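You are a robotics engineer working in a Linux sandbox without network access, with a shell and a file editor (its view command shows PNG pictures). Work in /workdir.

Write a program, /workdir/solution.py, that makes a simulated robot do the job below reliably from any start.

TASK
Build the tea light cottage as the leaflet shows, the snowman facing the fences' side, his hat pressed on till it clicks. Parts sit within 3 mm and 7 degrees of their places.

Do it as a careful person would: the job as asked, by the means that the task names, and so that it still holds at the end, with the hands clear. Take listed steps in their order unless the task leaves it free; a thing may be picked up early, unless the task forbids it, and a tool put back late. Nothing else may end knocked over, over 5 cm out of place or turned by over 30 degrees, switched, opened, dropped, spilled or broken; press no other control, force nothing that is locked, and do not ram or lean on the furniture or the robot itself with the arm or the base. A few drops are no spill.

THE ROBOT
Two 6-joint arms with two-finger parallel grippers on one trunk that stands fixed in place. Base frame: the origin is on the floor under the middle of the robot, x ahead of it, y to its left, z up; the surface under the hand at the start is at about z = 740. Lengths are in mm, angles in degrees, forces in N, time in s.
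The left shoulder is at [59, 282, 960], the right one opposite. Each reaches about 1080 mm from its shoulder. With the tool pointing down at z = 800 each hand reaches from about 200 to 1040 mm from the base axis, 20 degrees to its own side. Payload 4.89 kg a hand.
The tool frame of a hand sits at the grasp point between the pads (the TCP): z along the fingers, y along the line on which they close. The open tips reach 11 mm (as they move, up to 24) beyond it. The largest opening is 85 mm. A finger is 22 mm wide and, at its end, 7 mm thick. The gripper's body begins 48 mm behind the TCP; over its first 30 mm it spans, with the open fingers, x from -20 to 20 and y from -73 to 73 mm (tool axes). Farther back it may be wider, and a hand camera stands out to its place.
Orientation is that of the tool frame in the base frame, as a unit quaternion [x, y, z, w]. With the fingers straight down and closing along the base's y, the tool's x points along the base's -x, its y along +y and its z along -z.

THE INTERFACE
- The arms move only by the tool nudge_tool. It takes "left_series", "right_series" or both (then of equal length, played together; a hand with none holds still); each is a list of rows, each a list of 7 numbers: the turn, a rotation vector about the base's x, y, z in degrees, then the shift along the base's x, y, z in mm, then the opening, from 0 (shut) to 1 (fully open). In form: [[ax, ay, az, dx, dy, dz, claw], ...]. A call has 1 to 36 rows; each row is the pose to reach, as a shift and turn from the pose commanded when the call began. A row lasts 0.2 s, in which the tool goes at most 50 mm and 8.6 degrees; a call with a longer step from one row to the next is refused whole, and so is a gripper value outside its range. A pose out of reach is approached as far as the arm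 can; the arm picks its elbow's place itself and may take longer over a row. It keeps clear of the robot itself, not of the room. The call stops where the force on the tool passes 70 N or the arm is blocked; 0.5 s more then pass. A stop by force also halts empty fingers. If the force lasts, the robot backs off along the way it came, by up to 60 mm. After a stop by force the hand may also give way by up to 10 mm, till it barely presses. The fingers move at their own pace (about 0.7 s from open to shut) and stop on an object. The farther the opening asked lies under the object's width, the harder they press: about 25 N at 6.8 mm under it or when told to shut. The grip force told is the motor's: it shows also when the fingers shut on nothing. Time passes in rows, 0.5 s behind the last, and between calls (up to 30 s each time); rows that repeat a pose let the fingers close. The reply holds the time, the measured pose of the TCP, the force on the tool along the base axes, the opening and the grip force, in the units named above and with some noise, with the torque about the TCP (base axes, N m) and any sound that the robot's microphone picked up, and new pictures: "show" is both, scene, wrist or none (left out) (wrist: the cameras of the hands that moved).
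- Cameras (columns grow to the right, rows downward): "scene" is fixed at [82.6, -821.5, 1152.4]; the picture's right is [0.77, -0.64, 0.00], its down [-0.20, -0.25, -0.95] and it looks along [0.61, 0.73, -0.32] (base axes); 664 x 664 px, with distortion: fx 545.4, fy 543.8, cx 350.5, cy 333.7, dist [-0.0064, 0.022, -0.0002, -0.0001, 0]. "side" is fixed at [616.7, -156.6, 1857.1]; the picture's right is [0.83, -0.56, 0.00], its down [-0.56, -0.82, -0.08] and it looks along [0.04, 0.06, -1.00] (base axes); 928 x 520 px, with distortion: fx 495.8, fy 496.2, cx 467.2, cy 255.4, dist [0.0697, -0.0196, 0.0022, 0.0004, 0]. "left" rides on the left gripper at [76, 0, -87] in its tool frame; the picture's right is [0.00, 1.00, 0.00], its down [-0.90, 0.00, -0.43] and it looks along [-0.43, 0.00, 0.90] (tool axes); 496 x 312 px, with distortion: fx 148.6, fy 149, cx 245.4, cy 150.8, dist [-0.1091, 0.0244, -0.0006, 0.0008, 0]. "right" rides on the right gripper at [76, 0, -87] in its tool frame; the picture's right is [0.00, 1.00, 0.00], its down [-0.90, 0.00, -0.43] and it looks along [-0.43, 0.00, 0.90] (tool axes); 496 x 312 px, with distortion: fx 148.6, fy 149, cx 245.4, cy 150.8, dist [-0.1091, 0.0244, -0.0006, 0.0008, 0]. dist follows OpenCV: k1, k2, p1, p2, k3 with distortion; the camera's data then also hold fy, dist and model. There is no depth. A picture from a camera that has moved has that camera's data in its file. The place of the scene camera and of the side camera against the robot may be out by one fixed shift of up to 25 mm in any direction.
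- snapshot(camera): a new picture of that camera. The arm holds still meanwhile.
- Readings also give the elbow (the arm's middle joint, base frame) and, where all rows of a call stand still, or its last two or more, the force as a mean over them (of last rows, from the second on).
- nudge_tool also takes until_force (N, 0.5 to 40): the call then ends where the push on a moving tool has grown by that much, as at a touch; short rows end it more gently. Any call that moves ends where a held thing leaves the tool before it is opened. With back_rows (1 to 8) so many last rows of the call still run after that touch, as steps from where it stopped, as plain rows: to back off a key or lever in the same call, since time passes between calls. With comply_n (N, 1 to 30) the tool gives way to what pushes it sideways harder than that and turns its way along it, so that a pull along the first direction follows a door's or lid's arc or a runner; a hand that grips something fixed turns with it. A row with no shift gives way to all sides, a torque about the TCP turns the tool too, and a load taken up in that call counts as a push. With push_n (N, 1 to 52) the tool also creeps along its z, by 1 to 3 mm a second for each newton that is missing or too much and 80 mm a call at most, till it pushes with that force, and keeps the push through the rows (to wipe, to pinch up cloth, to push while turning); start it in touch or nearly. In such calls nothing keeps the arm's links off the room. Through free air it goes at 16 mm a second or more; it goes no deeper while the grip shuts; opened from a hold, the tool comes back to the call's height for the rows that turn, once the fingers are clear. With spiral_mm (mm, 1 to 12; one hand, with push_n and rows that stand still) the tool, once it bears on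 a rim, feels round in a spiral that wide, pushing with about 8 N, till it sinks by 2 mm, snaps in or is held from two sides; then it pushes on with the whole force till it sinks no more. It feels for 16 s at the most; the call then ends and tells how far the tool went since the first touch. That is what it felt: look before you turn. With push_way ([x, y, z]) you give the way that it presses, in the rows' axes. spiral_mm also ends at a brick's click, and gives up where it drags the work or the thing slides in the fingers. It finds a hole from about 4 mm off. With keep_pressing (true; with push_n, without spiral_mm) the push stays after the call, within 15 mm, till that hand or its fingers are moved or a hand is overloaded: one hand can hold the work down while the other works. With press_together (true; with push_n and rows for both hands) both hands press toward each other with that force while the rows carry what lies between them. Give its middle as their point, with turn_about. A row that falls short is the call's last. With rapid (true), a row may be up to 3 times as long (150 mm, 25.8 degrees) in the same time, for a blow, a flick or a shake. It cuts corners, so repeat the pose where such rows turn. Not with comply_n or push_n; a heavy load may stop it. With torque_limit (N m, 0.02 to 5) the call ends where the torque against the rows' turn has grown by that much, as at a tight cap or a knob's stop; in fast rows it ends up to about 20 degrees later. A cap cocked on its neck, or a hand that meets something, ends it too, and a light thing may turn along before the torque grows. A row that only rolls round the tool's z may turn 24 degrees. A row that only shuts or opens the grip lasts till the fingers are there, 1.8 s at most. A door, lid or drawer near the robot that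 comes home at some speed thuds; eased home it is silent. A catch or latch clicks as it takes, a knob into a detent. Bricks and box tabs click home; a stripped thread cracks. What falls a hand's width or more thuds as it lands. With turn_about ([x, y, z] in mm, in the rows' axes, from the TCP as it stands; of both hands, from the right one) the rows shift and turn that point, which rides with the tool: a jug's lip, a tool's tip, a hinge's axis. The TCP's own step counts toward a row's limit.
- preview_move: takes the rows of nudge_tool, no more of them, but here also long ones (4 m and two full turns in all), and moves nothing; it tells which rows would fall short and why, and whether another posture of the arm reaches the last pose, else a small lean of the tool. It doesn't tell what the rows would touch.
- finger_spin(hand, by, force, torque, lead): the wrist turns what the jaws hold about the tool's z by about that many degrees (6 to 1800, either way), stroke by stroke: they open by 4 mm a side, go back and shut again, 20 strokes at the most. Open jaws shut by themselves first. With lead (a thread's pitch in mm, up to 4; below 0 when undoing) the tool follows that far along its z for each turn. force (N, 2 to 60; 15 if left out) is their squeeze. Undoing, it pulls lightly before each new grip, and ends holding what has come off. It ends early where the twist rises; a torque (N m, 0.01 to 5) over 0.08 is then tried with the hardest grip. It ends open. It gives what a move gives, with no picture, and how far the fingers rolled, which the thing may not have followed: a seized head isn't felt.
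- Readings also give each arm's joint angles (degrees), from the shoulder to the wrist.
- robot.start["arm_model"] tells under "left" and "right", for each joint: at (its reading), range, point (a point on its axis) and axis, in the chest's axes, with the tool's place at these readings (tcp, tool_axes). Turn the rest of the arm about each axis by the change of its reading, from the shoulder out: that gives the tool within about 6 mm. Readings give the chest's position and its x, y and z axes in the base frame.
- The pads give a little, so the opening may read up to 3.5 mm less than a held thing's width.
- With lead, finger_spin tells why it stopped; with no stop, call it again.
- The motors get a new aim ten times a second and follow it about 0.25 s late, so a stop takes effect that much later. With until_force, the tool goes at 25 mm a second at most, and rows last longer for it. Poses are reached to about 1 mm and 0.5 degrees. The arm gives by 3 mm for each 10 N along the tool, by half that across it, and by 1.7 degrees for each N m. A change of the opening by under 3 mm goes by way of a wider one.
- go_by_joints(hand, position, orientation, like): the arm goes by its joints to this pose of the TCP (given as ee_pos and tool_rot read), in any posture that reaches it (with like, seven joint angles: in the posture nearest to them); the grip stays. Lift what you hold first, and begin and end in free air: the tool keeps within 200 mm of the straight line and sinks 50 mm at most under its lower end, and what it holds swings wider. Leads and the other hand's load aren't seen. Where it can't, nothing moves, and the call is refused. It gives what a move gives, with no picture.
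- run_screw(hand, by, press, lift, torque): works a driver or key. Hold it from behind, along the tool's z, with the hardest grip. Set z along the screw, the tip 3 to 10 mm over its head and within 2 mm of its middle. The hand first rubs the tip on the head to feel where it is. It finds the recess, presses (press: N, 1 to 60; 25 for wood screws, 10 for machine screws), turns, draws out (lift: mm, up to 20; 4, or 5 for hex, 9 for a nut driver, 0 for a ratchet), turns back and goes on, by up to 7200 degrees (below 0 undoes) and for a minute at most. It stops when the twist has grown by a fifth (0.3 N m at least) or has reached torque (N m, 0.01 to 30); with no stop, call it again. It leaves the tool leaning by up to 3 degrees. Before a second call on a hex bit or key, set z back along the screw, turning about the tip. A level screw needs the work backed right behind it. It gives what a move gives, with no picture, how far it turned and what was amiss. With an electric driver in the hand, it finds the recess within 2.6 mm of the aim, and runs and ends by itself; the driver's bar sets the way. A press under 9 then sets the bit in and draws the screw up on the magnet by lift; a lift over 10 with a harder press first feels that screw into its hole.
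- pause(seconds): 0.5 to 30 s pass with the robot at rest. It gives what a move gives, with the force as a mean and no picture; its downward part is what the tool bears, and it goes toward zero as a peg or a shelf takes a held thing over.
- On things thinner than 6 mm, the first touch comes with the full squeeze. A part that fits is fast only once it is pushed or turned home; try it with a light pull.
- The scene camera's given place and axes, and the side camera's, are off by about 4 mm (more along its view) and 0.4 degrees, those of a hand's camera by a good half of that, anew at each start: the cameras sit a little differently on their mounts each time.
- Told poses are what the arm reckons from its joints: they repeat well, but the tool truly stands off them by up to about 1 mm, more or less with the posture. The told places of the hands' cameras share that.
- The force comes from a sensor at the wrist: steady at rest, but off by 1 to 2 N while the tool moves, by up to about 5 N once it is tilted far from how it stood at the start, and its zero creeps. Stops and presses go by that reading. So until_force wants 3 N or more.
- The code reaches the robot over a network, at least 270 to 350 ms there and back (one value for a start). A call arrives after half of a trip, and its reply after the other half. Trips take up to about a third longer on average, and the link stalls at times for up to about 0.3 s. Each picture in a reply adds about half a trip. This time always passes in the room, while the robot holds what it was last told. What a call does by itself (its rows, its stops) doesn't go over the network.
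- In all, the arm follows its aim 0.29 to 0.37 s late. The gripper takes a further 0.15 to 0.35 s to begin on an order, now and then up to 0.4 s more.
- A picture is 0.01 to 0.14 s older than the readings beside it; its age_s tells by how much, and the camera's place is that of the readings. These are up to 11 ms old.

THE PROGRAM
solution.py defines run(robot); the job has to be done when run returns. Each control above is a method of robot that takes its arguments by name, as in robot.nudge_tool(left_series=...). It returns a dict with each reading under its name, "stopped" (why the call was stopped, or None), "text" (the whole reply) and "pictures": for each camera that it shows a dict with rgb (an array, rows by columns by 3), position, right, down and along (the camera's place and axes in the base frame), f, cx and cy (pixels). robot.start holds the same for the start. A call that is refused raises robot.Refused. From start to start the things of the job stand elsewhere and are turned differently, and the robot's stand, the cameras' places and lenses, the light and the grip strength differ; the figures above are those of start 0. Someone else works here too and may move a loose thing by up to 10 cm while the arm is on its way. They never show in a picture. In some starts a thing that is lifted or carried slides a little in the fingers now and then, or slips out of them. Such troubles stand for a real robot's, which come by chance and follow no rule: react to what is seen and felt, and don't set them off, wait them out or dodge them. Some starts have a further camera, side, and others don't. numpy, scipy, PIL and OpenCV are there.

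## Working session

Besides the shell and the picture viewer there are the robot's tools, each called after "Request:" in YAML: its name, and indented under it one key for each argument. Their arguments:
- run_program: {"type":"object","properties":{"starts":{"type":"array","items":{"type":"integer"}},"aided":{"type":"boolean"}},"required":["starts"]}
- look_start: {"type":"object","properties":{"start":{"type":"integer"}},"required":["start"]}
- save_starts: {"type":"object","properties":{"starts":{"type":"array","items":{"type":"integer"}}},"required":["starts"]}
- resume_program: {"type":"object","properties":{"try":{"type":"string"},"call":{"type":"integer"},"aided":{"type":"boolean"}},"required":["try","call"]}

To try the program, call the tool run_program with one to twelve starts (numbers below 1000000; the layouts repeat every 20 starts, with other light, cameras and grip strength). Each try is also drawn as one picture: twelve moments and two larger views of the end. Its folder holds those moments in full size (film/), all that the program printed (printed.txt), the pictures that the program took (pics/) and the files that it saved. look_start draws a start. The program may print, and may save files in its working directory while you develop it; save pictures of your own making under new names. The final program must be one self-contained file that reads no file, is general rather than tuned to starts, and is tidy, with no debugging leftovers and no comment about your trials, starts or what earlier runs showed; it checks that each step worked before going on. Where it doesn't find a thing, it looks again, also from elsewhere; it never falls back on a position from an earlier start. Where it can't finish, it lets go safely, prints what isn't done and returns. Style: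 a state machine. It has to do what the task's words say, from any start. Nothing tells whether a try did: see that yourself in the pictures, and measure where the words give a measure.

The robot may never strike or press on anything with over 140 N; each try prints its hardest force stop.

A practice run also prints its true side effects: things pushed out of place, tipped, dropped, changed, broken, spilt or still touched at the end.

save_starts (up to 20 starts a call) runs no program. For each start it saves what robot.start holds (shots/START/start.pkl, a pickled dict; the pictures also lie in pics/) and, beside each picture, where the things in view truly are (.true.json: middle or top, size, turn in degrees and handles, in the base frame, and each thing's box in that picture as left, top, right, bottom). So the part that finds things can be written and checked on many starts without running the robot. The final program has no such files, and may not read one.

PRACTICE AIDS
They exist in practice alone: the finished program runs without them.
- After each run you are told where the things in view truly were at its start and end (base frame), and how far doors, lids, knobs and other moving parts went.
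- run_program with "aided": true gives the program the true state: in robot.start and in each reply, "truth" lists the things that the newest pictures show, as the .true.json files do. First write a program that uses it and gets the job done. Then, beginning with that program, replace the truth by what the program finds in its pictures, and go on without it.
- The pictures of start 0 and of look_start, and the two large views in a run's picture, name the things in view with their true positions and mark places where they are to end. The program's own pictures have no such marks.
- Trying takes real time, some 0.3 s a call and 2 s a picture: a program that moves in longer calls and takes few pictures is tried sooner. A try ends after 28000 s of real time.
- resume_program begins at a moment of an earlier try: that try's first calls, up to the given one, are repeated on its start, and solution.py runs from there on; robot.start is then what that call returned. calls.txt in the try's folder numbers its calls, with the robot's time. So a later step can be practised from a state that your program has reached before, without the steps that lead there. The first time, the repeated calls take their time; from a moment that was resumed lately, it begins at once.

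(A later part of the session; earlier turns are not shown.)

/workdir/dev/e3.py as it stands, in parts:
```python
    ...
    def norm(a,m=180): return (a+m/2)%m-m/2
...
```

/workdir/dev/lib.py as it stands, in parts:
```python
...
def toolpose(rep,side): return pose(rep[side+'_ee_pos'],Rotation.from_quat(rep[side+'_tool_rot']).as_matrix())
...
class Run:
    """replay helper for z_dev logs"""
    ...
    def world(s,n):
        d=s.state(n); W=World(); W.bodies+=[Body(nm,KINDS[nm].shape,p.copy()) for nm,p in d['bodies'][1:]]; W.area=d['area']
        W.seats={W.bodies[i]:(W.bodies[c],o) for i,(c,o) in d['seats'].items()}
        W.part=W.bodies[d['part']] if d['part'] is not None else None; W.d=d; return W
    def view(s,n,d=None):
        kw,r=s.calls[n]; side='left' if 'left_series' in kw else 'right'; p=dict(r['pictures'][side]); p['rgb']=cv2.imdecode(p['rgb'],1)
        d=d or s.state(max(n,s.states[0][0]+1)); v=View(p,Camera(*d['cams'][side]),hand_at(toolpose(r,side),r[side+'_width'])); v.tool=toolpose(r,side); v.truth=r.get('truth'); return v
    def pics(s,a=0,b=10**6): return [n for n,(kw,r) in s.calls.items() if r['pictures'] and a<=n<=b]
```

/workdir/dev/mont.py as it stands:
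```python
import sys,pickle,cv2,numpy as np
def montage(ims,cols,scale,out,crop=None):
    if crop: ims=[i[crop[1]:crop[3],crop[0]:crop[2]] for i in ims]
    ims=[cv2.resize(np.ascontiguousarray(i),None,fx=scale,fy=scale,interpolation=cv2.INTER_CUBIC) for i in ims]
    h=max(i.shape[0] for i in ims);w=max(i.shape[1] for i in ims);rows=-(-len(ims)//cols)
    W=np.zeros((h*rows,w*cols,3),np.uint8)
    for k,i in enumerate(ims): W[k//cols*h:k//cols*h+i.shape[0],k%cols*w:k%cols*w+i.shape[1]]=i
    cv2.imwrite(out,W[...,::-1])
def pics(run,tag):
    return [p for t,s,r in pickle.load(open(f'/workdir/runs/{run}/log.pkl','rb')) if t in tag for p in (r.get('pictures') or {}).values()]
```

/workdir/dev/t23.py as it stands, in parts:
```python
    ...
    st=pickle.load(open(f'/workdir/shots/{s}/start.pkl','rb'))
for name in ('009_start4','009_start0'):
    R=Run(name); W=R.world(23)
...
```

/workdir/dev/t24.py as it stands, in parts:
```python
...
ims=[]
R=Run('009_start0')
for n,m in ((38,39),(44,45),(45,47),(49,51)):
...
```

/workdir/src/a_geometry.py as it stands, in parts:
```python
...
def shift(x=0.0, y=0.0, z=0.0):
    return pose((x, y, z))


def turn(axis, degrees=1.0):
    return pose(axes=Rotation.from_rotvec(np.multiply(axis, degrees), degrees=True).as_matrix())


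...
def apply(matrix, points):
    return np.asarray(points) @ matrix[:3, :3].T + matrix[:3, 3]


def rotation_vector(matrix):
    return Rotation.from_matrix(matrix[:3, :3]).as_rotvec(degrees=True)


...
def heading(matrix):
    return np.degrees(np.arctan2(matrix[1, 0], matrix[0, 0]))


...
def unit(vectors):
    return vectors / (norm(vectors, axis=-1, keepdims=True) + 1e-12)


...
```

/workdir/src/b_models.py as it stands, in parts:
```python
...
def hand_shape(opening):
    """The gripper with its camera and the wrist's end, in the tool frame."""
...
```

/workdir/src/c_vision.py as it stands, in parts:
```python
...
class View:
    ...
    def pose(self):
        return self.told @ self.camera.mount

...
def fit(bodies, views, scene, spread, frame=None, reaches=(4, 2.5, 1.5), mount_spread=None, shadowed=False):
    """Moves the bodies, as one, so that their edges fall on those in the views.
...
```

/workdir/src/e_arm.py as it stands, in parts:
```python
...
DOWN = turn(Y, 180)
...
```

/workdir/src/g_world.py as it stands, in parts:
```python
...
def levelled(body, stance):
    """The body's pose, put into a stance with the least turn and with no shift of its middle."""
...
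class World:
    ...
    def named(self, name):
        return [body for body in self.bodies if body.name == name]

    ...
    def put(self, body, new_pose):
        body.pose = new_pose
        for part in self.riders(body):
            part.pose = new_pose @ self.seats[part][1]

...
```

View /workdir/pics/a.png

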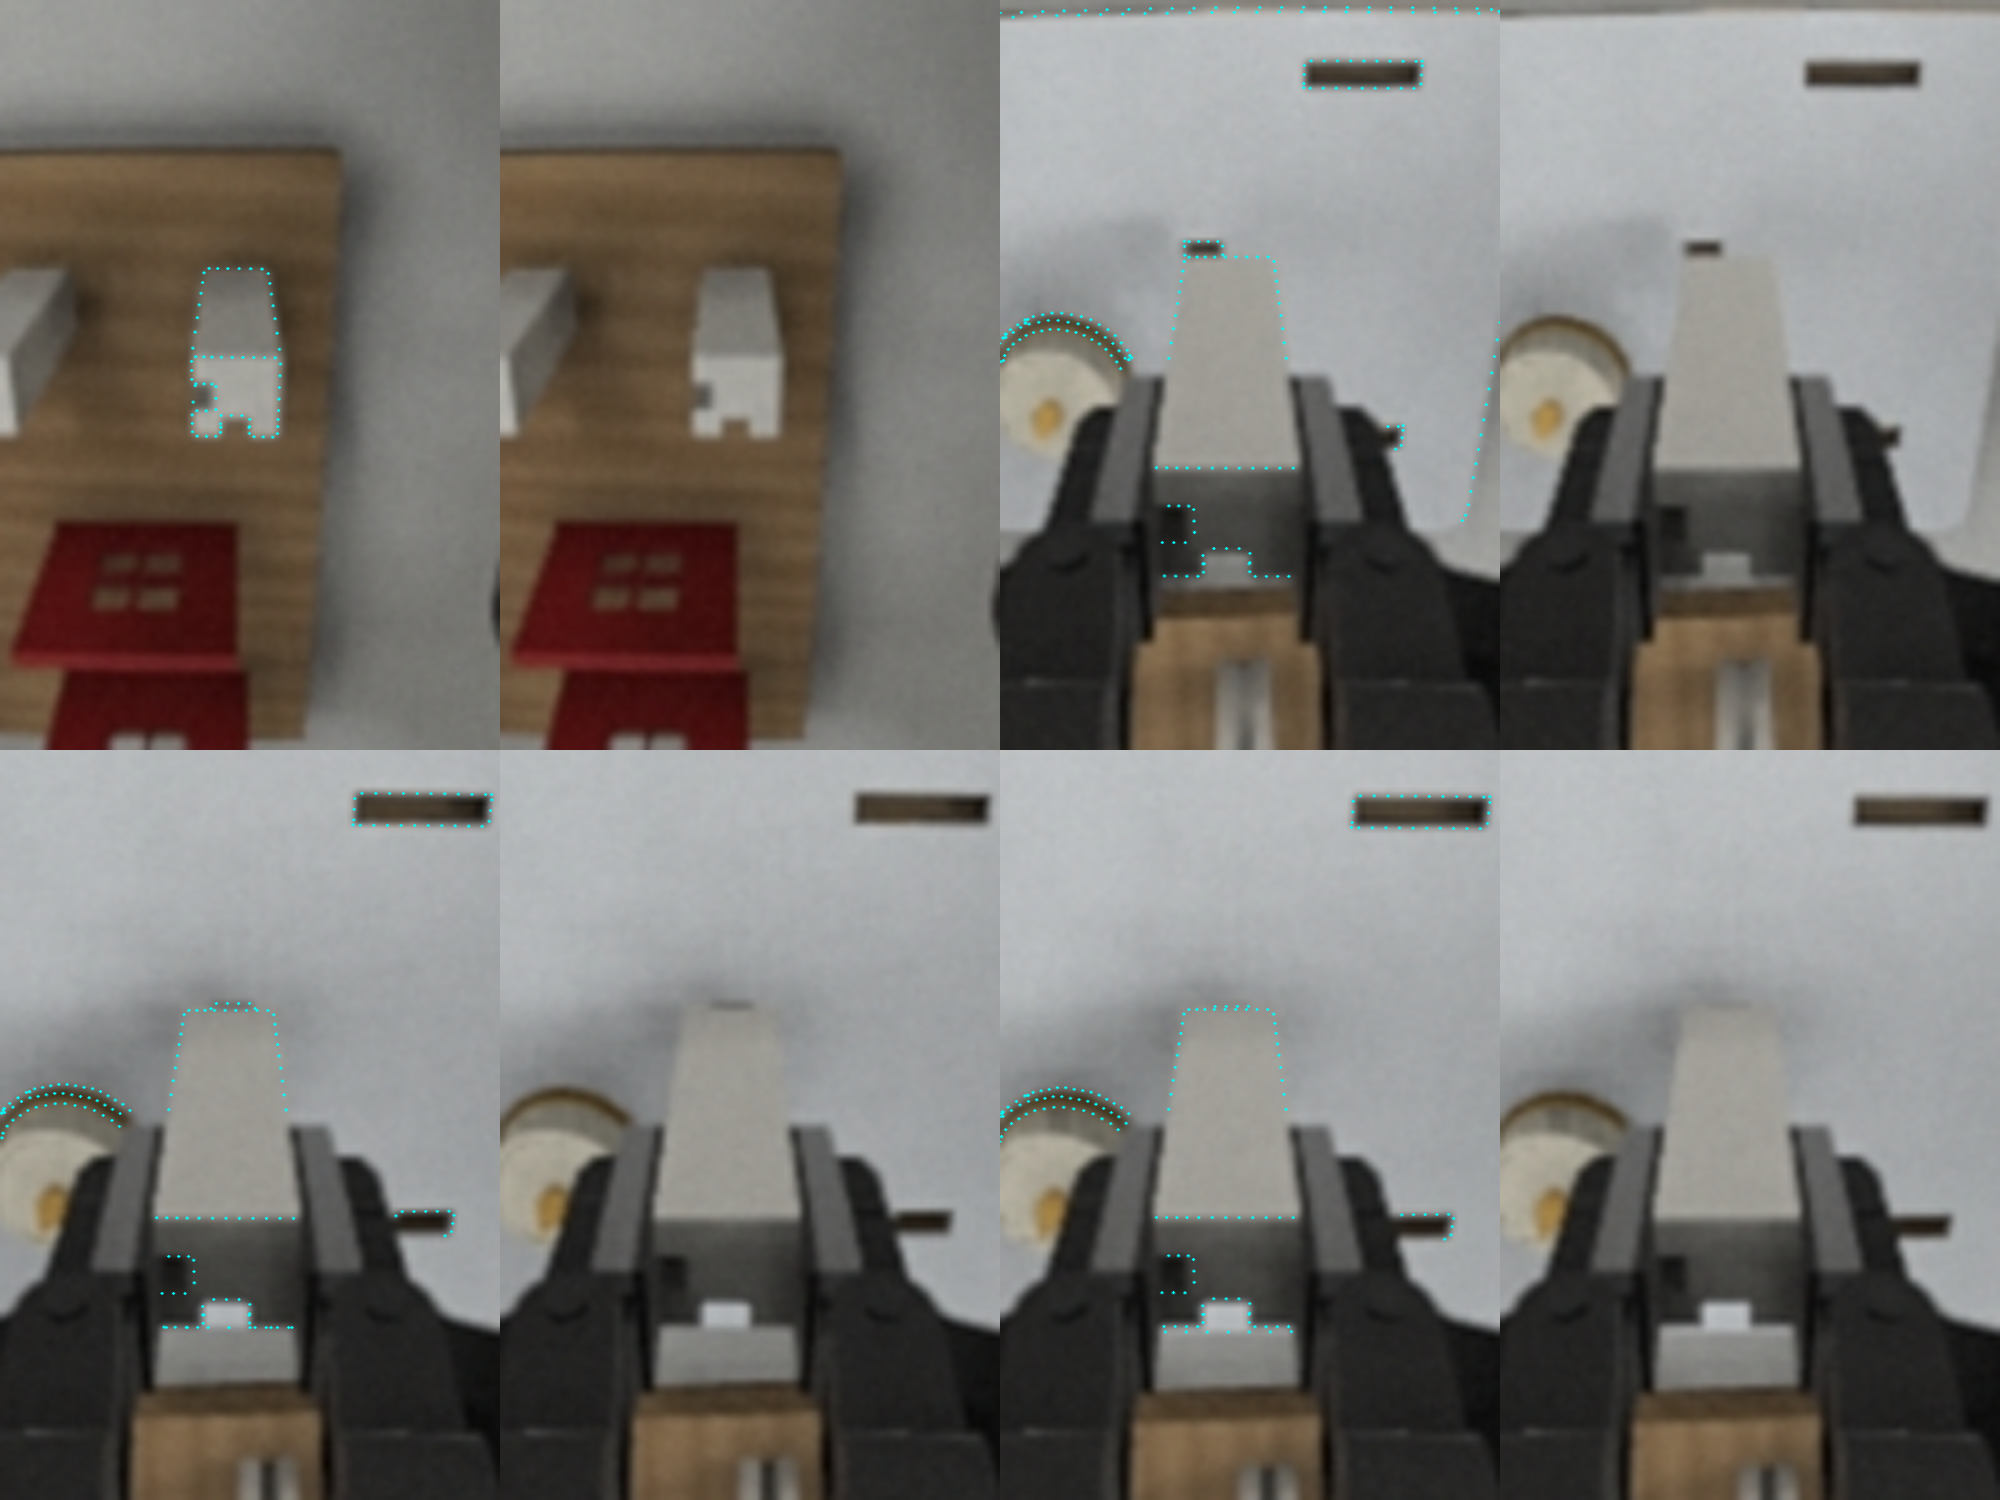

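```bash
cd /workdir/dev; export OMP_NUM_THREADS=1 OPENBLAS_NUM_THREADS=1; cat > t25.py <<'E'
from lib import *
for name,ns in (('009_start0',(29,30,34,44,45,49)),('009_start4',(29,30,34,44,45,49,58,59,63,67,77,78,82,91,92,96,100))):
    R=Run(name); print(name, R.pics(24,101))
    for n in R.pics(24,101):
        v=R.view(n); W=R.world(n); P=W.named('plinth')[0]
        if norm((v.tool[:2,3]-P.pose[:2,3]))>120 or v.tool[2,3]>960: continue
        if v.hand.shape is not hand_shape(85) and W.d['grip'] is not None: W.part.pose=v.tool@inv(W.d['grip'])
        out=[]
        for spread,riders in (((3,3,1,.15,.15,2),1),((3,3,0,0,0,2),1),((3,3,3,.5,.5,2),1),((3,3,1,.15,.15,2),0)):
            keep=P.pose; G=[P,*W.riders(P)][:99 if riders else 1]
            W.put(P,levelled(P,shift(z=760)))
            q=fit(G,[v],W.bodies,spread)
            out.append(f'{apply(P.pose,(-45,-18,0))} {heading(P.pose):.2f} q{q:.2f}'); W.put(P,keep)
        print(n,f'z{v.tool[2,3]:.0f} yaw{heading(v.tool@DOWN):.0f}',' | '.join(out))
E
python3 t25.py
```

```text
009_start0 [29, 30, 35, 38, 44, 45, 49, 56, 61, 66, 67, 72, 73]
29 z834 yaw111 [561.62  -1.42 760.39] -8.79 q0.85 | [561.67  -1.42 760.  ] -8.79 q0.84 | [561.64  -1.42 760.41] -8.79 q0.85 | [561.62  -1.42 760.39] -8.79 q0.85
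30 z805 yaw111 [561.76  -1.41 760.54] -8.79 q0.76 | [561.81  -1.45 760.  ] -8.77 q0.75 | [561.78  -1.42 760.56] -8.79 q0.76 | [561.76  -1.41 760.54] -8.79 q0.76
35 z870 yaw111 [561.98  -1.52 760.16] -8.80 q0.88 | [562.    -1.52 760.  ] -8.80 q0.88 | [561.97  -1.52 760.15] -8.80 q0.88 | [561.98  -1.52 760.16] -8.80 q0.88
44 z879 yaw81 [561.28  -2.13 760.34] -8.76 q0.75 | [561.26  -2.08 760.  ] -8.77 q0.75 | [561.32  -2.16 760.47] -8.75 q0.75 | [561.26  -2.13 760.3 ] -8.76 q0.77
45 z851 yaw81 [561.51  -1.9  760.21] -8.77 q0.85 | [561.48  -1.86 760.  ] -8.78 q0.85 | [561.56  -1.91 760.26] -8.76 q0.85 | [561.41  -1.87 760.14] -8.77 q0.91
49 z850 yaw81 [561.62  -2.09 760.13] -8.75 q0.82 | [561.49  -2.06 760.  ] -8.76 q0.82 | [561.7   -2.12 760.24] -8.74 q0.83 | [561.51  -2.07 760.05] -8.75 q0.90
56 z850 yaw81 [561.5   -2.04 760.2 ] -8.73 q0.74 | [561.32  -1.99 760.  ] -8.75 q0.73 | [561.61  -2.07 760.37] -8.71 q0.76 | [561.33  -2.   760.09] -8.73 q0.77
61 z850 yaw83 [561.57  -1.77 760.28] -8.73 q0.87 | [561.43  -1.71 760.  ] -8.75 q0.86 | [561.68  -1.8  760.44] -8.73 q0.88 | [561.44  -1.74 760.17] -8.74 q0.91
66 z880 yaw85 [561.64  -2.07 760.15] -8.77 q0.78 | [561.47  -2.04 760.  ] -8.80 q0.77 | [561.74  -2.1  760.44] -8.75 q0.79 | [561.61  -2.06 760.08] -8.77 q0.77
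67 z851 yaw85 [561.42  -2.12 760.34] -8.75 q0.83 | [561.3   -2.08 760.  ] -8.77 q0.81 | [561.54  -2.15 760.52] -8.74 q0.85 | [561.33  -2.1  760.23] -8.75 q0.88
72 z881 yaw87 [561.76  -1.81 760.12] -8.77 q0.87 | [561.57  -1.85 760.  ] -8.77 q0.82 | [561.86  -1.86 760.4 ] -8.75 q0.87 | [561.69  -1.8  760.04] -8.76 q0.88
73 z852 yaw87 [561.55  -1.89 760.19] -8.75 q0.83 | [561.4   -1.86 760.  ] -8.76 q0.81 | [561.66  -1.93 760.37] -8.74 q0.82 | [561.48  -1.89 760.1 ] -8.75 q0.86
009_start4 [29, 30, 35, 38, 44, 45, 50, 51, 52, 58, 59, 63, 68, 69, 70, 77, 78, 83, 84, 85, 91, 92, 96, 101]
29 z834 yaw107 [646.61  12.43 759.94] -87.78 q0.82 | [646.6   12.33 760.  ] -87.78 q0.82 | [646.6   12.46 759.88] -87.78 q0.83 | [646.61  12.43 759.94] -87.78 q0.82
30 z805 yaw107 [646.41  12.76 760.05] -87.80 q0.69 | [646.42  12.66 760.  ] -87.81 q0.67 | [646.39  12.79 759.91] -87.80 q0.69 | [646.41  12.76 760.05] -87.80 q0.69
35 z870 yaw107 [646.94  12.28 759.9 ] -87.85 q0.87 | [646.96  12.17 760.  ] -87.87 q0.87 | [646.91  12.32 759.83] -87.84 q0.87 | [646.94  12.28 759.9 ] -87.85 q0.87
44 z879 yaw3 [646.04  12.15 760.48] -87.76 q0.76 | [646.1   12.21 760.  ] -87.78 q0.75 | [646.01  12.05 760.73] -87.75 q0.75 | [646.01  12.29 760.17] -87.77 q0.78
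45 z851 yaw3 [646.27  12.22 760.36] -87.75 q0.77 | [646.34  12.26 760.  ] -87.77 q0.77 | [646.26  12.14 760.46] -87.74 q0.76 | [646.26  12.34 760.18] -87.76 q0.79
50 z907 yaw3 [646.43  11.78 759.94] -87.78 q0.87 | [646.42  11.83 760.  ] -87.79 q0.87 | [646.42  11.74 760.01] -87.77 q0.87 | [646.4   11.89 759.81] -87.78 q0.91
58 z879 yaw92 [646.64  12.25 759.56] -87.87 q0.82 | [646.61  12.21 760.  ] -87.87 q0.81 | [646.65  12.26 759.4 ] -87.87 q0.84 | [646.29  12.21 759.96] -87.76 q0.90
59 z851 yaw92 [645.94  11.81 759.93] -87.80 q0.84 | [645.95  11.81 760.  ] -87.80 q0.84 | [645.94  11.83 759.58] -87.80 q0.85 | [645.64  11.79 760.37] -87.71 q0.91
63 z852 yaw92 [646.    11.84 759.76] -87.79 q0.86 | [646.    11.83 760.  ] -87.79 q0.85 | [645.99  11.86 759.31] -87.79 q0.87 | [645.75  11.82 760.29] -87.72 q0.90
68 z908 yaw93 [646.19  12.06 759.55] -87.83 q0.83 | [646.17  11.98 760.  ] -87.84 q0.84 | [646.2   12.07 759.5 ] -87.84 q0.84 | [646.11  12.07 759.71] -87.84 q0.85
77 z880 yaw-88 [646.4   11.8  759.44] -87.91 q0.79 | [646.58  11.83 760.  ] -87.84 q0.77 | [646.39  11.81 759.45] -87.93 q0.79 | [646.36  12.08 759.85] -87.94 q0.79
78 z850 yaw-87 [646.21  11.59 759.5 ] -87.76 q0.77 | [646.39  11.62 760.  ] -87.71 q0.74 | [646.21  11.6  759.5 ] -87.79 q0.77 | [646.18  11.8  759.95] -87.84 q0.78
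83 z909 yaw-87 [646.32  11.76 759.55] -87.82 q0.77 | [646.44  11.77 760.  ] -87.80 q0.75 | [646.32  11.77 759.55] -87.84 q0.78 | [646.28  11.86 759.78] -87.84 q0.76
91 z878 yaw-88 [646.4   11.87 759.83] -87.77 q0.81 | [646.48  11.91 760.  ] -87.72 q0.81 | [646.37  11.87 759.87] -87.81 q0.83 | [646.43  11.96 760.38] -87.79 q0.83
92 z850 yaw-88 [646.36  11.7  759.58] -87.77 q0.84 | [646.5   11.75 760.  ] -87.75 q0.82 | [646.35  11.7  759.6 ] -87.79 q0.84 | [646.54  11.69 760.27] -87.73 q0.87
96 z849 yaw-88 [646.53  12.07 759.54] -87.85 q0.81 | [646.67  12.13 760.  ] -87.82 q0.80 | [646.51  12.08 759.55] -87.88 q0.82 | [646.51  12.1  760.04] -87.87 q0.87
101 z906 yaw-88 [646.16  11.83 759.53] -87.86 q0.80 | [646.28  11.93 760.  ] -87.85 q0.79 | [646.15  11.82 759.54] -87.90 q0.80 | [646.19  11.89 760.09] -87.91 q0.82
```

```bash
cd /workdir/dev; export OMP_NUM_THREADS=1 OPENBLAS_NUM_THREADS=1; cat > t26.py <<'E'
from lib import *
for name in ('009_start0','009_start4'):
    R=Run(name); aim={s:toolpose(R.start,s) for s in ('left','right')}
    for n,(kw,r) in R.calls.items():
        side='left' if 'left_series' in kw else 'right'; row=np.array(kw[side+'_series'][-1]); a=aim[side]
        new=pose(a[:3,3]+row[3:6],(turn(row[:3])@a)[:3,:3]); T=toolpose(r,side); way=unit(row[3:6])
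        if r['stopped'] and 'until_force' in kw: new=pose(way*(way@(T-new)[:3,3]))@new
        if 'push_n' in kw or (r['stopped'] and norm((T-new)[:3,3])>2): new=T
        aim[side]=new
        if 24<n<(52 if name[-1]=='0' else 100): print(n,side[0],'move',row[3:6].round(1),'err',(T-new)[:3,3],'rot',rotation_vector(T@inv(new)),'foot',(apply(T,(0,0,80))-apply(new,(0,0,80)))[:2],'S' if r['stopped'] else '', 'pic' if r['pictures'] else '')
E
python3 t26.py
```

```text
25 r move [ -0.5   0.5 -28.9] err [-0.19 -0.01  0.22] rot [-0.09  0.07 -0.1 ] foot [-0.29 -0.14]  
26 r move [ -0.   0. -45.] err [-0.09  0.19 -0.18] rot [-0.  -0.  -0.1] foot [-0.09  0.19]  
27 r move [0. 0. 0.] err [-0.09  0.19 -0.08] rot [-0.  -0.  -0.1] foot [-0.09  0.19]  
28 r move [ 0.  0. 25.] err [ 0.01  0.19 -0.18] rot [-0.  -0.  -0.1] foot [0.01 0.19]  
29 r move [-148.6  204.1   33.9] err [ 0.31 -0.35 -0.38] rot [ 0.06  0.09 -0.06] foot [ 0.18 -0.26]  pic
30 r move [ -0.3   0.3 -29. ] err [-0.17  0.14  0.4 ] rot [-0.08  0.    0.15] foot [-0.18  0.03]  pic
31 r move [ 0.1  0.2 -0.2] err [-0.25 -0.44 -0.43] rot [-0.2  -0.16  0.11] foot [-0.02 -0.72]  
32 r move [  0.    0.  -13.9] err [-0.25 -0.04  0.  ] rot [-0.2  -0.16  0.2 ] foot [-0.02 -0.32] S 
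33 r move [0. 0. 0.] err [-0.15 -0.04  0.1 ] rot [0.15 0.15 0.2 ] foot [-0.36  0.17]  
34 r move [-0.   0.1 45. ] err [-0.   -0.31  0.1 ] rot [0.15 0.15 0.2 ] foot [-0.21 -0.1 ]  
35 r move [ 0.  0. 30.] err [-0.1  -0.51  0.5 ] rot [0.15 0.15 0.2 ] foot [-0.31 -0.3 ]  pic
36 r move [-159.6 -377.7  180.1] err [ 0.1   0.14 -0.1 ] rot [0.12 0.02 0.15] foot [0.07 0.31]  
37 r move [-22.8 -54.    0. ] err [ 0.2  0.3 -0.3] rot [ 0.23  0.   -0.  ] foot [0.2  0.62]  
38 l move [ 165.1   75.8 -144.4] err [ 0.2  -0.58 -0.55] rot [-0.32 -0.1  -0.  ] foot [ 0.34 -1.02]  pic
39 l move [0. 0. 0.] err [ 0.2  -0.58 -0.55] rot [-0.31  0.01 -0.  ] foot [ 0.18 -1.01]  
40 l move [  0.4  -0.  -30.3] err [ 0.07  0.14 -0.44] rot [-0.34  0.02  0.22] foot [ 0.04 -0.34]  
41 l move [  0.  -0. -45.] err [ 0.07 -0.76 -0.54] rot [-0.34  0.02  0.22] foot [ 0.04 -1.24]  
42 l move [0. 0. 0.] err [ 0.17 -0.36 -0.54] rot [-0.23  0.01 -0.36] foot [ 0.15 -0.68]  
43 l move [ 0.  0. 25.] err [-0.13 -0.36 -0.24] rot [-0.34  0.02 -0.36] foot [-0.16 -0.84]  
44 l move [ -43.6 -373.8   24.3] err [ 0.11 -0.58 -0.78] rot [-0.08 -0.16 -0.17] foot [ 0.34 -0.69]  pic
45 l move [  9.4   6.  -28.8] err [ 0.3  -0.41 -0.1 ] rot [-0.19 -0.21 -0.32] foot [ 0.6  -0.69]  pic
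46 l move [-0.1  0.2 -0.1] err [ 0.51 -0.51  0.01] rot [-0.14  0.01 -0.45] foot [ 0.49 -0.7 ]  
47 l move [  0.    0.  -19.5] err [ 0.51 -0.31  0.  ] rot [-0.14  0.01 -0.45] foot [ 0.49 -0.5 ] S 
48 l move [0.  0.  7.3] err [ 0.61 -0.41 -0.39] rot [-0.14  0.01 -0.45] foot [ 0.59 -0.6 ]  
49 l move [0. 0. 0.] err [ 0.61 -0.41 -0.49] rot [-0.14  0.01 -0.45] foot [ 0.59 -0.6 ]  pic
50 l move [0.1 0.1 0.1] err [ 0.48 -0.56 -0.58] rot [-0.17 -0.07 -0.41] foot [ 0.56 -0.79]  
51 l move [  0.    0.  -18.6] err [ 0.38 -0.56  0.  ] rot [-0.09 -0.15 -0.41] foot [ 0.59 -0.69] S 
25 r move [  0.2   0.1 -29.3] err [ 0.14 -0.03  0.05] rot [-0.32 -0.07 -0.06] foot [ 0.23 -0.47]  
26 r move [ -0.   0. -45.] err [ 0.04 -0.03 -0.15] rot [-0.32 -0.07 -0.06] foot [ 0.13 -0.47]  
27 r move [0. 0. 0.] err [ 0.04 -0.03 -0.15] rot [-0.32 -0.07 -0.06] foot [ 0.13 -0.47]  
28 r move [ 0.  0. 25.] err [ 0.04  0.27 -0.15] rot [-0.32 -0.07 -0.06] foot [ 0.13 -0.17]  
29 r move [187.7  52.2  34.3] err [-0.15 -0.16  0.12] rot [ 0.   -0.02 -0.12] foot [-0.12 -0.16]  pic
30 r move [ -1.   -0.5 -29.3] err [-0.29 -0.29  0.18] rot [ 0.33 -0.03 -0.27] foot [-0.26  0.17]  pic
31 r move [-0.3  0.  -0.3] err [ 0.13 -0.2   0.57] rot [-0.21  0.2   0.02] foot [-0.15 -0.5 ]  
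32 r move [  0.    0.  -14.4] err [0.73 0.3  0.  ] rot [-0.1  -0.02  0.03] foot [0.76 0.17] S 
33 r move [0. 0. 0.] err [0.63 0.3  0.1 ] rot [-0.1  -0.02  0.03] foot [0.66 0.17]  
34 r move [ 0.3  0.8 45. ] err [ 0.3  -0.21 -0.29] rot [-0.1  -0.02  0.03] foot [ 0.33 -0.34]  
35 r move [ 0.2  0.5 30. ] err [ 0.48 -0.15 -0.19] rot [-0.1  -0.02  0.03] foot [ 0.51 -0.28]  pic
36 r move [-209.6 -300.3  180.3] err [-0.46 -0.09 -0.3 ] rot [-0.07  0.11 -0.1 ] foot [-0.61 -0.19]  
37 r move [-48.4 -69.3   0. ] err [ 0.1  0.  -0.1] rot [ 0.11 -0.11 -0.23] foot [0.26 0.16]  
38 l move [  87.5   55.8 -144.2] err [-0.   -0.42 -0.34] rot [ 0.19 -0.17 -0.01] foot [ 0.23 -0.16]  pic
39 l move [0. 0. 0.] err [-0.1  -0.32 -0.34] rot [ 0.19 -0.17 -0.01] foot [ 0.13 -0.06]  
40 l move [  0.2   0.1 -30.6] err [-0.34  0.02 -0.47] rot [ 0.24 -0.22 -0.22] foot [-0.04  0.36]  
41 l move [  0.   0. -45.] err [-0.34  0.12  0.13] rot [ 0.24 -0.22 -0.22] foot [-0.04  0.46]  
42 l move [0. 0. 0.] err [-0.34  0.12  0.23] rot [ 0.24 -0.22  0.35] foot [-0.04  0.46]  
43 l move [ 0.  0. 25.] err [ 0.06  0.22 -0.07] rot [ 0.24 -0.22  0.35] foot [0.36 0.56]  
44 l move [ 120.8 -324.7   24. ] err [0.16 0.14 0.11] rot [-0.05  0.07  0.24] foot [0.05 0.06]  pic
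45 l move [  7.3  -9.5 -28.3] err [0.12 0.59 0.15] rot [-0.12 -0.09  0.23] foot [0.25 0.43]  pic
46 l move [-0.   0.2 -0. ] err [0.14 0.32 0.25] rot [-0.16 -0.26  0.29] foot [0.49 0.1 ]  
47 l move [  0.    0.  -19.2] err [0.44 0.22 1.7 ] rot [-0.16 -0.26  0.29] foot [ 0.79 -0.  ]  
48 l move [0. 0. 0.] err [ 0.34  0.12 -0.1 ] rot [-0.16 -0.26  0.29] foot [ 0.69 -0.1 ]  
49 l move [ 0.  -0.1 45. ] err [ 0.02  0.35 -0.2 ] rot [-0.16 -0.26  0.29] foot [0.37 0.13]  
50 l move [ 0.  0. 30.] err [-0.08  0.25  0.1 ] rot [ 0.07 -0.02  0.17] foot [-0.05  0.34]  pic
51 l move [-129.1  342.1    8.9] err [-0.22 -0.21  0.46] rot [-0.11 -0.41 -0.02] foot [ 0.35 -0.36]  pic
52 l move [  7.3 -69.6 -10. ] err [-0.31  0.31 -0.24] rot [-0.11 -0.41 -0.02] foot [0.26 0.16]  pic
53 l move [0. 0. 0.] err [-0.31  0.21 -0.24] rot [-0.11 -0.41 -0.02] foot [0.26 0.06]  
54 l move [  0.1   0.1 -30.3] err [ 0.19 -0.01  0.1 ] rot [-0.1  -0.35  0.01] foot [ 0.68 -0.14]  
55 l move [  0.   0. -45.] err [ 0.29 -0.21  0.7 ] rot [-0.1  -0.35  0.01] foot [ 0.78 -0.34]  
56 l move [0. 0. 0.] err [ 0.19 -0.11 -0.2 ] rot [-0.1  -0.35  0.01] foot [ 0.68 -0.24]  
57 l move [ 0.  0. 25.] err [-0.51 -0.11  0.2 ] rot [-0.1  -0.35  0.01] foot [-0.02 -0.24]  
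58 l move [ 118.1 -371.8   24. ] err [-0.48  0.28  0.02] rot [ 0.11 -0.18  0.04] foot [-0.22  0.43]  pic
59 l move [  6.7  11.4 -28.7] err [ 0.46  0.23 -0.01] rot [ 0.03  0.14 -0.03] foot [0.27 0.27]  pic
60 l move [-0.5 -0.2  0.6] err [-0.46 -0.08 -0.36] rot [ 0.2   0.2  -0.13] foot [-0.75  0.2 ]  
61 l move [  0.    0.  -19.9] err [-0.16  0.42  0.  ] rot [ 0.28  0.12 -0.13] foot [-0.34  0.81] S 
62 l move [0.  0.  7.3] err [-0.26  0.22  0.43] rot [ 0.2   0.2  -0.21] foot [-0.55  0.5 ]  
63 l move [0. 0. 0.] err [-0.26  0.22  0.43] rot [ 0.2   0.2  -0.21] foot [-0.55  0.5 ]  pic
64 l move [ 0.2  0.2 -0.1] err [-0.44  0.06  0.49] rot [ 0.22  0.16 -0.22] foot [-0.66  0.37]  
65 l move [  0.   0. -19.] err [0.46 0.36 2.11] rot [ 0.22  0.16 -0.22] foot [0.24 0.67]  
66 l move [0. 0. 0.] err [0.36 0.46 0.41] rot [0.22 0.16 0.35] foot [0.15 0.76]  
67 l move [ 0.2  0.4 45. ] err [-0.03 -0.01 -0.19] rot [0.22 0.16 0.35] foot [-0.24  0.3 ]  
68 l move [ 0.  0. 30.] err [-0.03  0.09  0.41] rot [ 0.22 -0.    0.35] foot [-0.02  0.4 ]  pic
69 l move [-187.9  291.2    8.5] err [ 0.23 -0.1   0.24] rot [0.11 0.27 0.04] foot [-0.14  0.05]  pic
70 l move [ 69.6   7.3 -10. ] err [0.01 0.33 0.44] rot [0.11 0.27 0.04] foot [-0.36  0.49]  pic
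71 l move [0. 0. 0.] err [0.01 0.33 0.44] rot [0.11 0.27 0.04] foot [-0.36  0.49]  
72 l move [ -0.1  -0.2 -30.3] err [0.19 0.44 0.43] rot [0.15 0.33 0.24] foot [-0.28  0.64]  
73 l move [  0.  -0. -45.] err [ 0.09  0.44 -0.47] rot [0.15 0.33 0.24] foot [-0.38  0.64]  
74 l move [0. 0. 0.] err [ 0.09  0.44 -0.27] rot [0.15 0.33 0.24] foot [-0.38  0.64]  
75 l move [ 0.  0. 25.] err [-0.51  0.24  0.03] rot [0.15 0.33 0.24] foot [-0.98  0.44]  
76 l move [ 132.7 -195.8  103.8] err [-0.37  0.23  0.3 ] rot [-0.02  0.03  0.02] foot [-0.41  0.2 ]  
77 l move [  74.6 -110.1  -80. ] err [-0.19 -0.14  0.4 ] rot [-0.19 -0.05  0.02] foot [-0.12 -0.4 ]  pic
78 l move [ -8.9   8.  -29.7] err [0.31 0.33 0.2 ] rot [-0.19 -0.3   0.01] foot [0.73 0.06]  pic
79 l move [-0.   0.2  0.1] err [ 0.05  0.22 -0.19] rot [ 0.01  0.02 -0.03] foot [0.02 0.24]  
80 l move [  0.    0.  -19.7] err [0.15 0.32 0.  ] rot [-0.06 -0.06  0.13] foot [0.24 0.23] S 
81 l move [0. 0. 0.] err [0.15 0.32 0.  ] rot [-0.06 -0.06  0.13] foot [0.24 0.23]  
82 l move [ 0.4  0.1 45. ] err [-0.48  0.03 -0.1 ] rot [-0.06 -0.06  0.13] foot [-0.39 -0.06]  
83 l move [ 0.  0. 30.] err [-0.18 -0.17 -0.3 ] rot [-0.14 -0.15  0.13] foot [ 0.02 -0.37]  pic
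84 l move [-199.7  305.9    5.8] err [0.05 0.07 0.03] rot [-0.14 -0.32 -0.17] foot [ 0.49 -0.13]  pic
85 l move [  7.3 -69.6 -10. ] err [-0.59  0.68 -0.17] rot [-0.14 -0.32 -0.17] foot [-0.15  0.49]  pic
86 l move [0. 0. 0.] err [-0.59  0.68 -0.07] rot [-0.14 -0.32 -0.17] foot [-0.15  0.49]  
87 l move [ -0.1   0.2 -29.7] err [0.01 0.42 0.29] rot [-0.21 -0.35 -0.05] foot [0.5  0.12]  
88 l move [  0.   0. -45.] err [ 0.11  0.62 -0.61] rot [-0.21 -0.35 -0.05] foot [0.6  0.32]  
89 l move [0. 0. 0.] err [ 0.11  0.52 -0.61] rot [ 0.01 -0.11 -0.05] foot [0.27 0.52]  
90 l move [ 0.  0. 25.] err [ 0.11  0.42 -0.51] rot [ 0.01 -0.11 -0.05] foot [0.27 0.42]  
91 l move [ 197.4 -137.3   23. ] err [-0.01  0.32 -0.7 ] rot [-0.12 -0.09  0.3 ] foot [0.11 0.16]  pic
92 l move [ -8.1  -9.6 -28.5] err [ 0.06  0.3  -0.22] rot [ 0.01 -0.03  0.15] foot [0.1  0.32]  pic
93 l move [-0.7 -0.  -0.2] err [ 0.15  0.83 -0.03] rot [ 0.06 -0.22  0.07] foot [0.45 0.9 ]  
94 l move [  0.    0.  -19.5] err [0.05 0.63 0.  ] rot [ 0.06 -0.22  0.07] foot [0.35 0.7 ] S 
95 l move [0.  0.  5.8] err [ 0.25  0.73 -0.52] rot [ 0.06 -0.22  0.07] foot [0.55 0.8 ]  
96 l move [0. 0. 0.] err [ 0.25  0.73 -0.52] rot [ 0.06 -0.22  0.07] foot [0.55 0.8 ]  pic
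97 l move [ 0.1 -0.1 -0. ] err [ 0.26  1.08 -0.5 ] rot [-0.07  0.14  0.14] foot [0.06 0.97]  
98 l move [  0.    0.  -18.5] err [ 0.06 -0.12  1.7 ] rot [-0.07  0.14  0.14] foot [-0.14 -0.23]  
99 l move [0. 0. 0.] err [ 0.06 -0.02  1.8 ] rot [-0.07  0.14  0.14] foot [-0.14 -0.13]  
```

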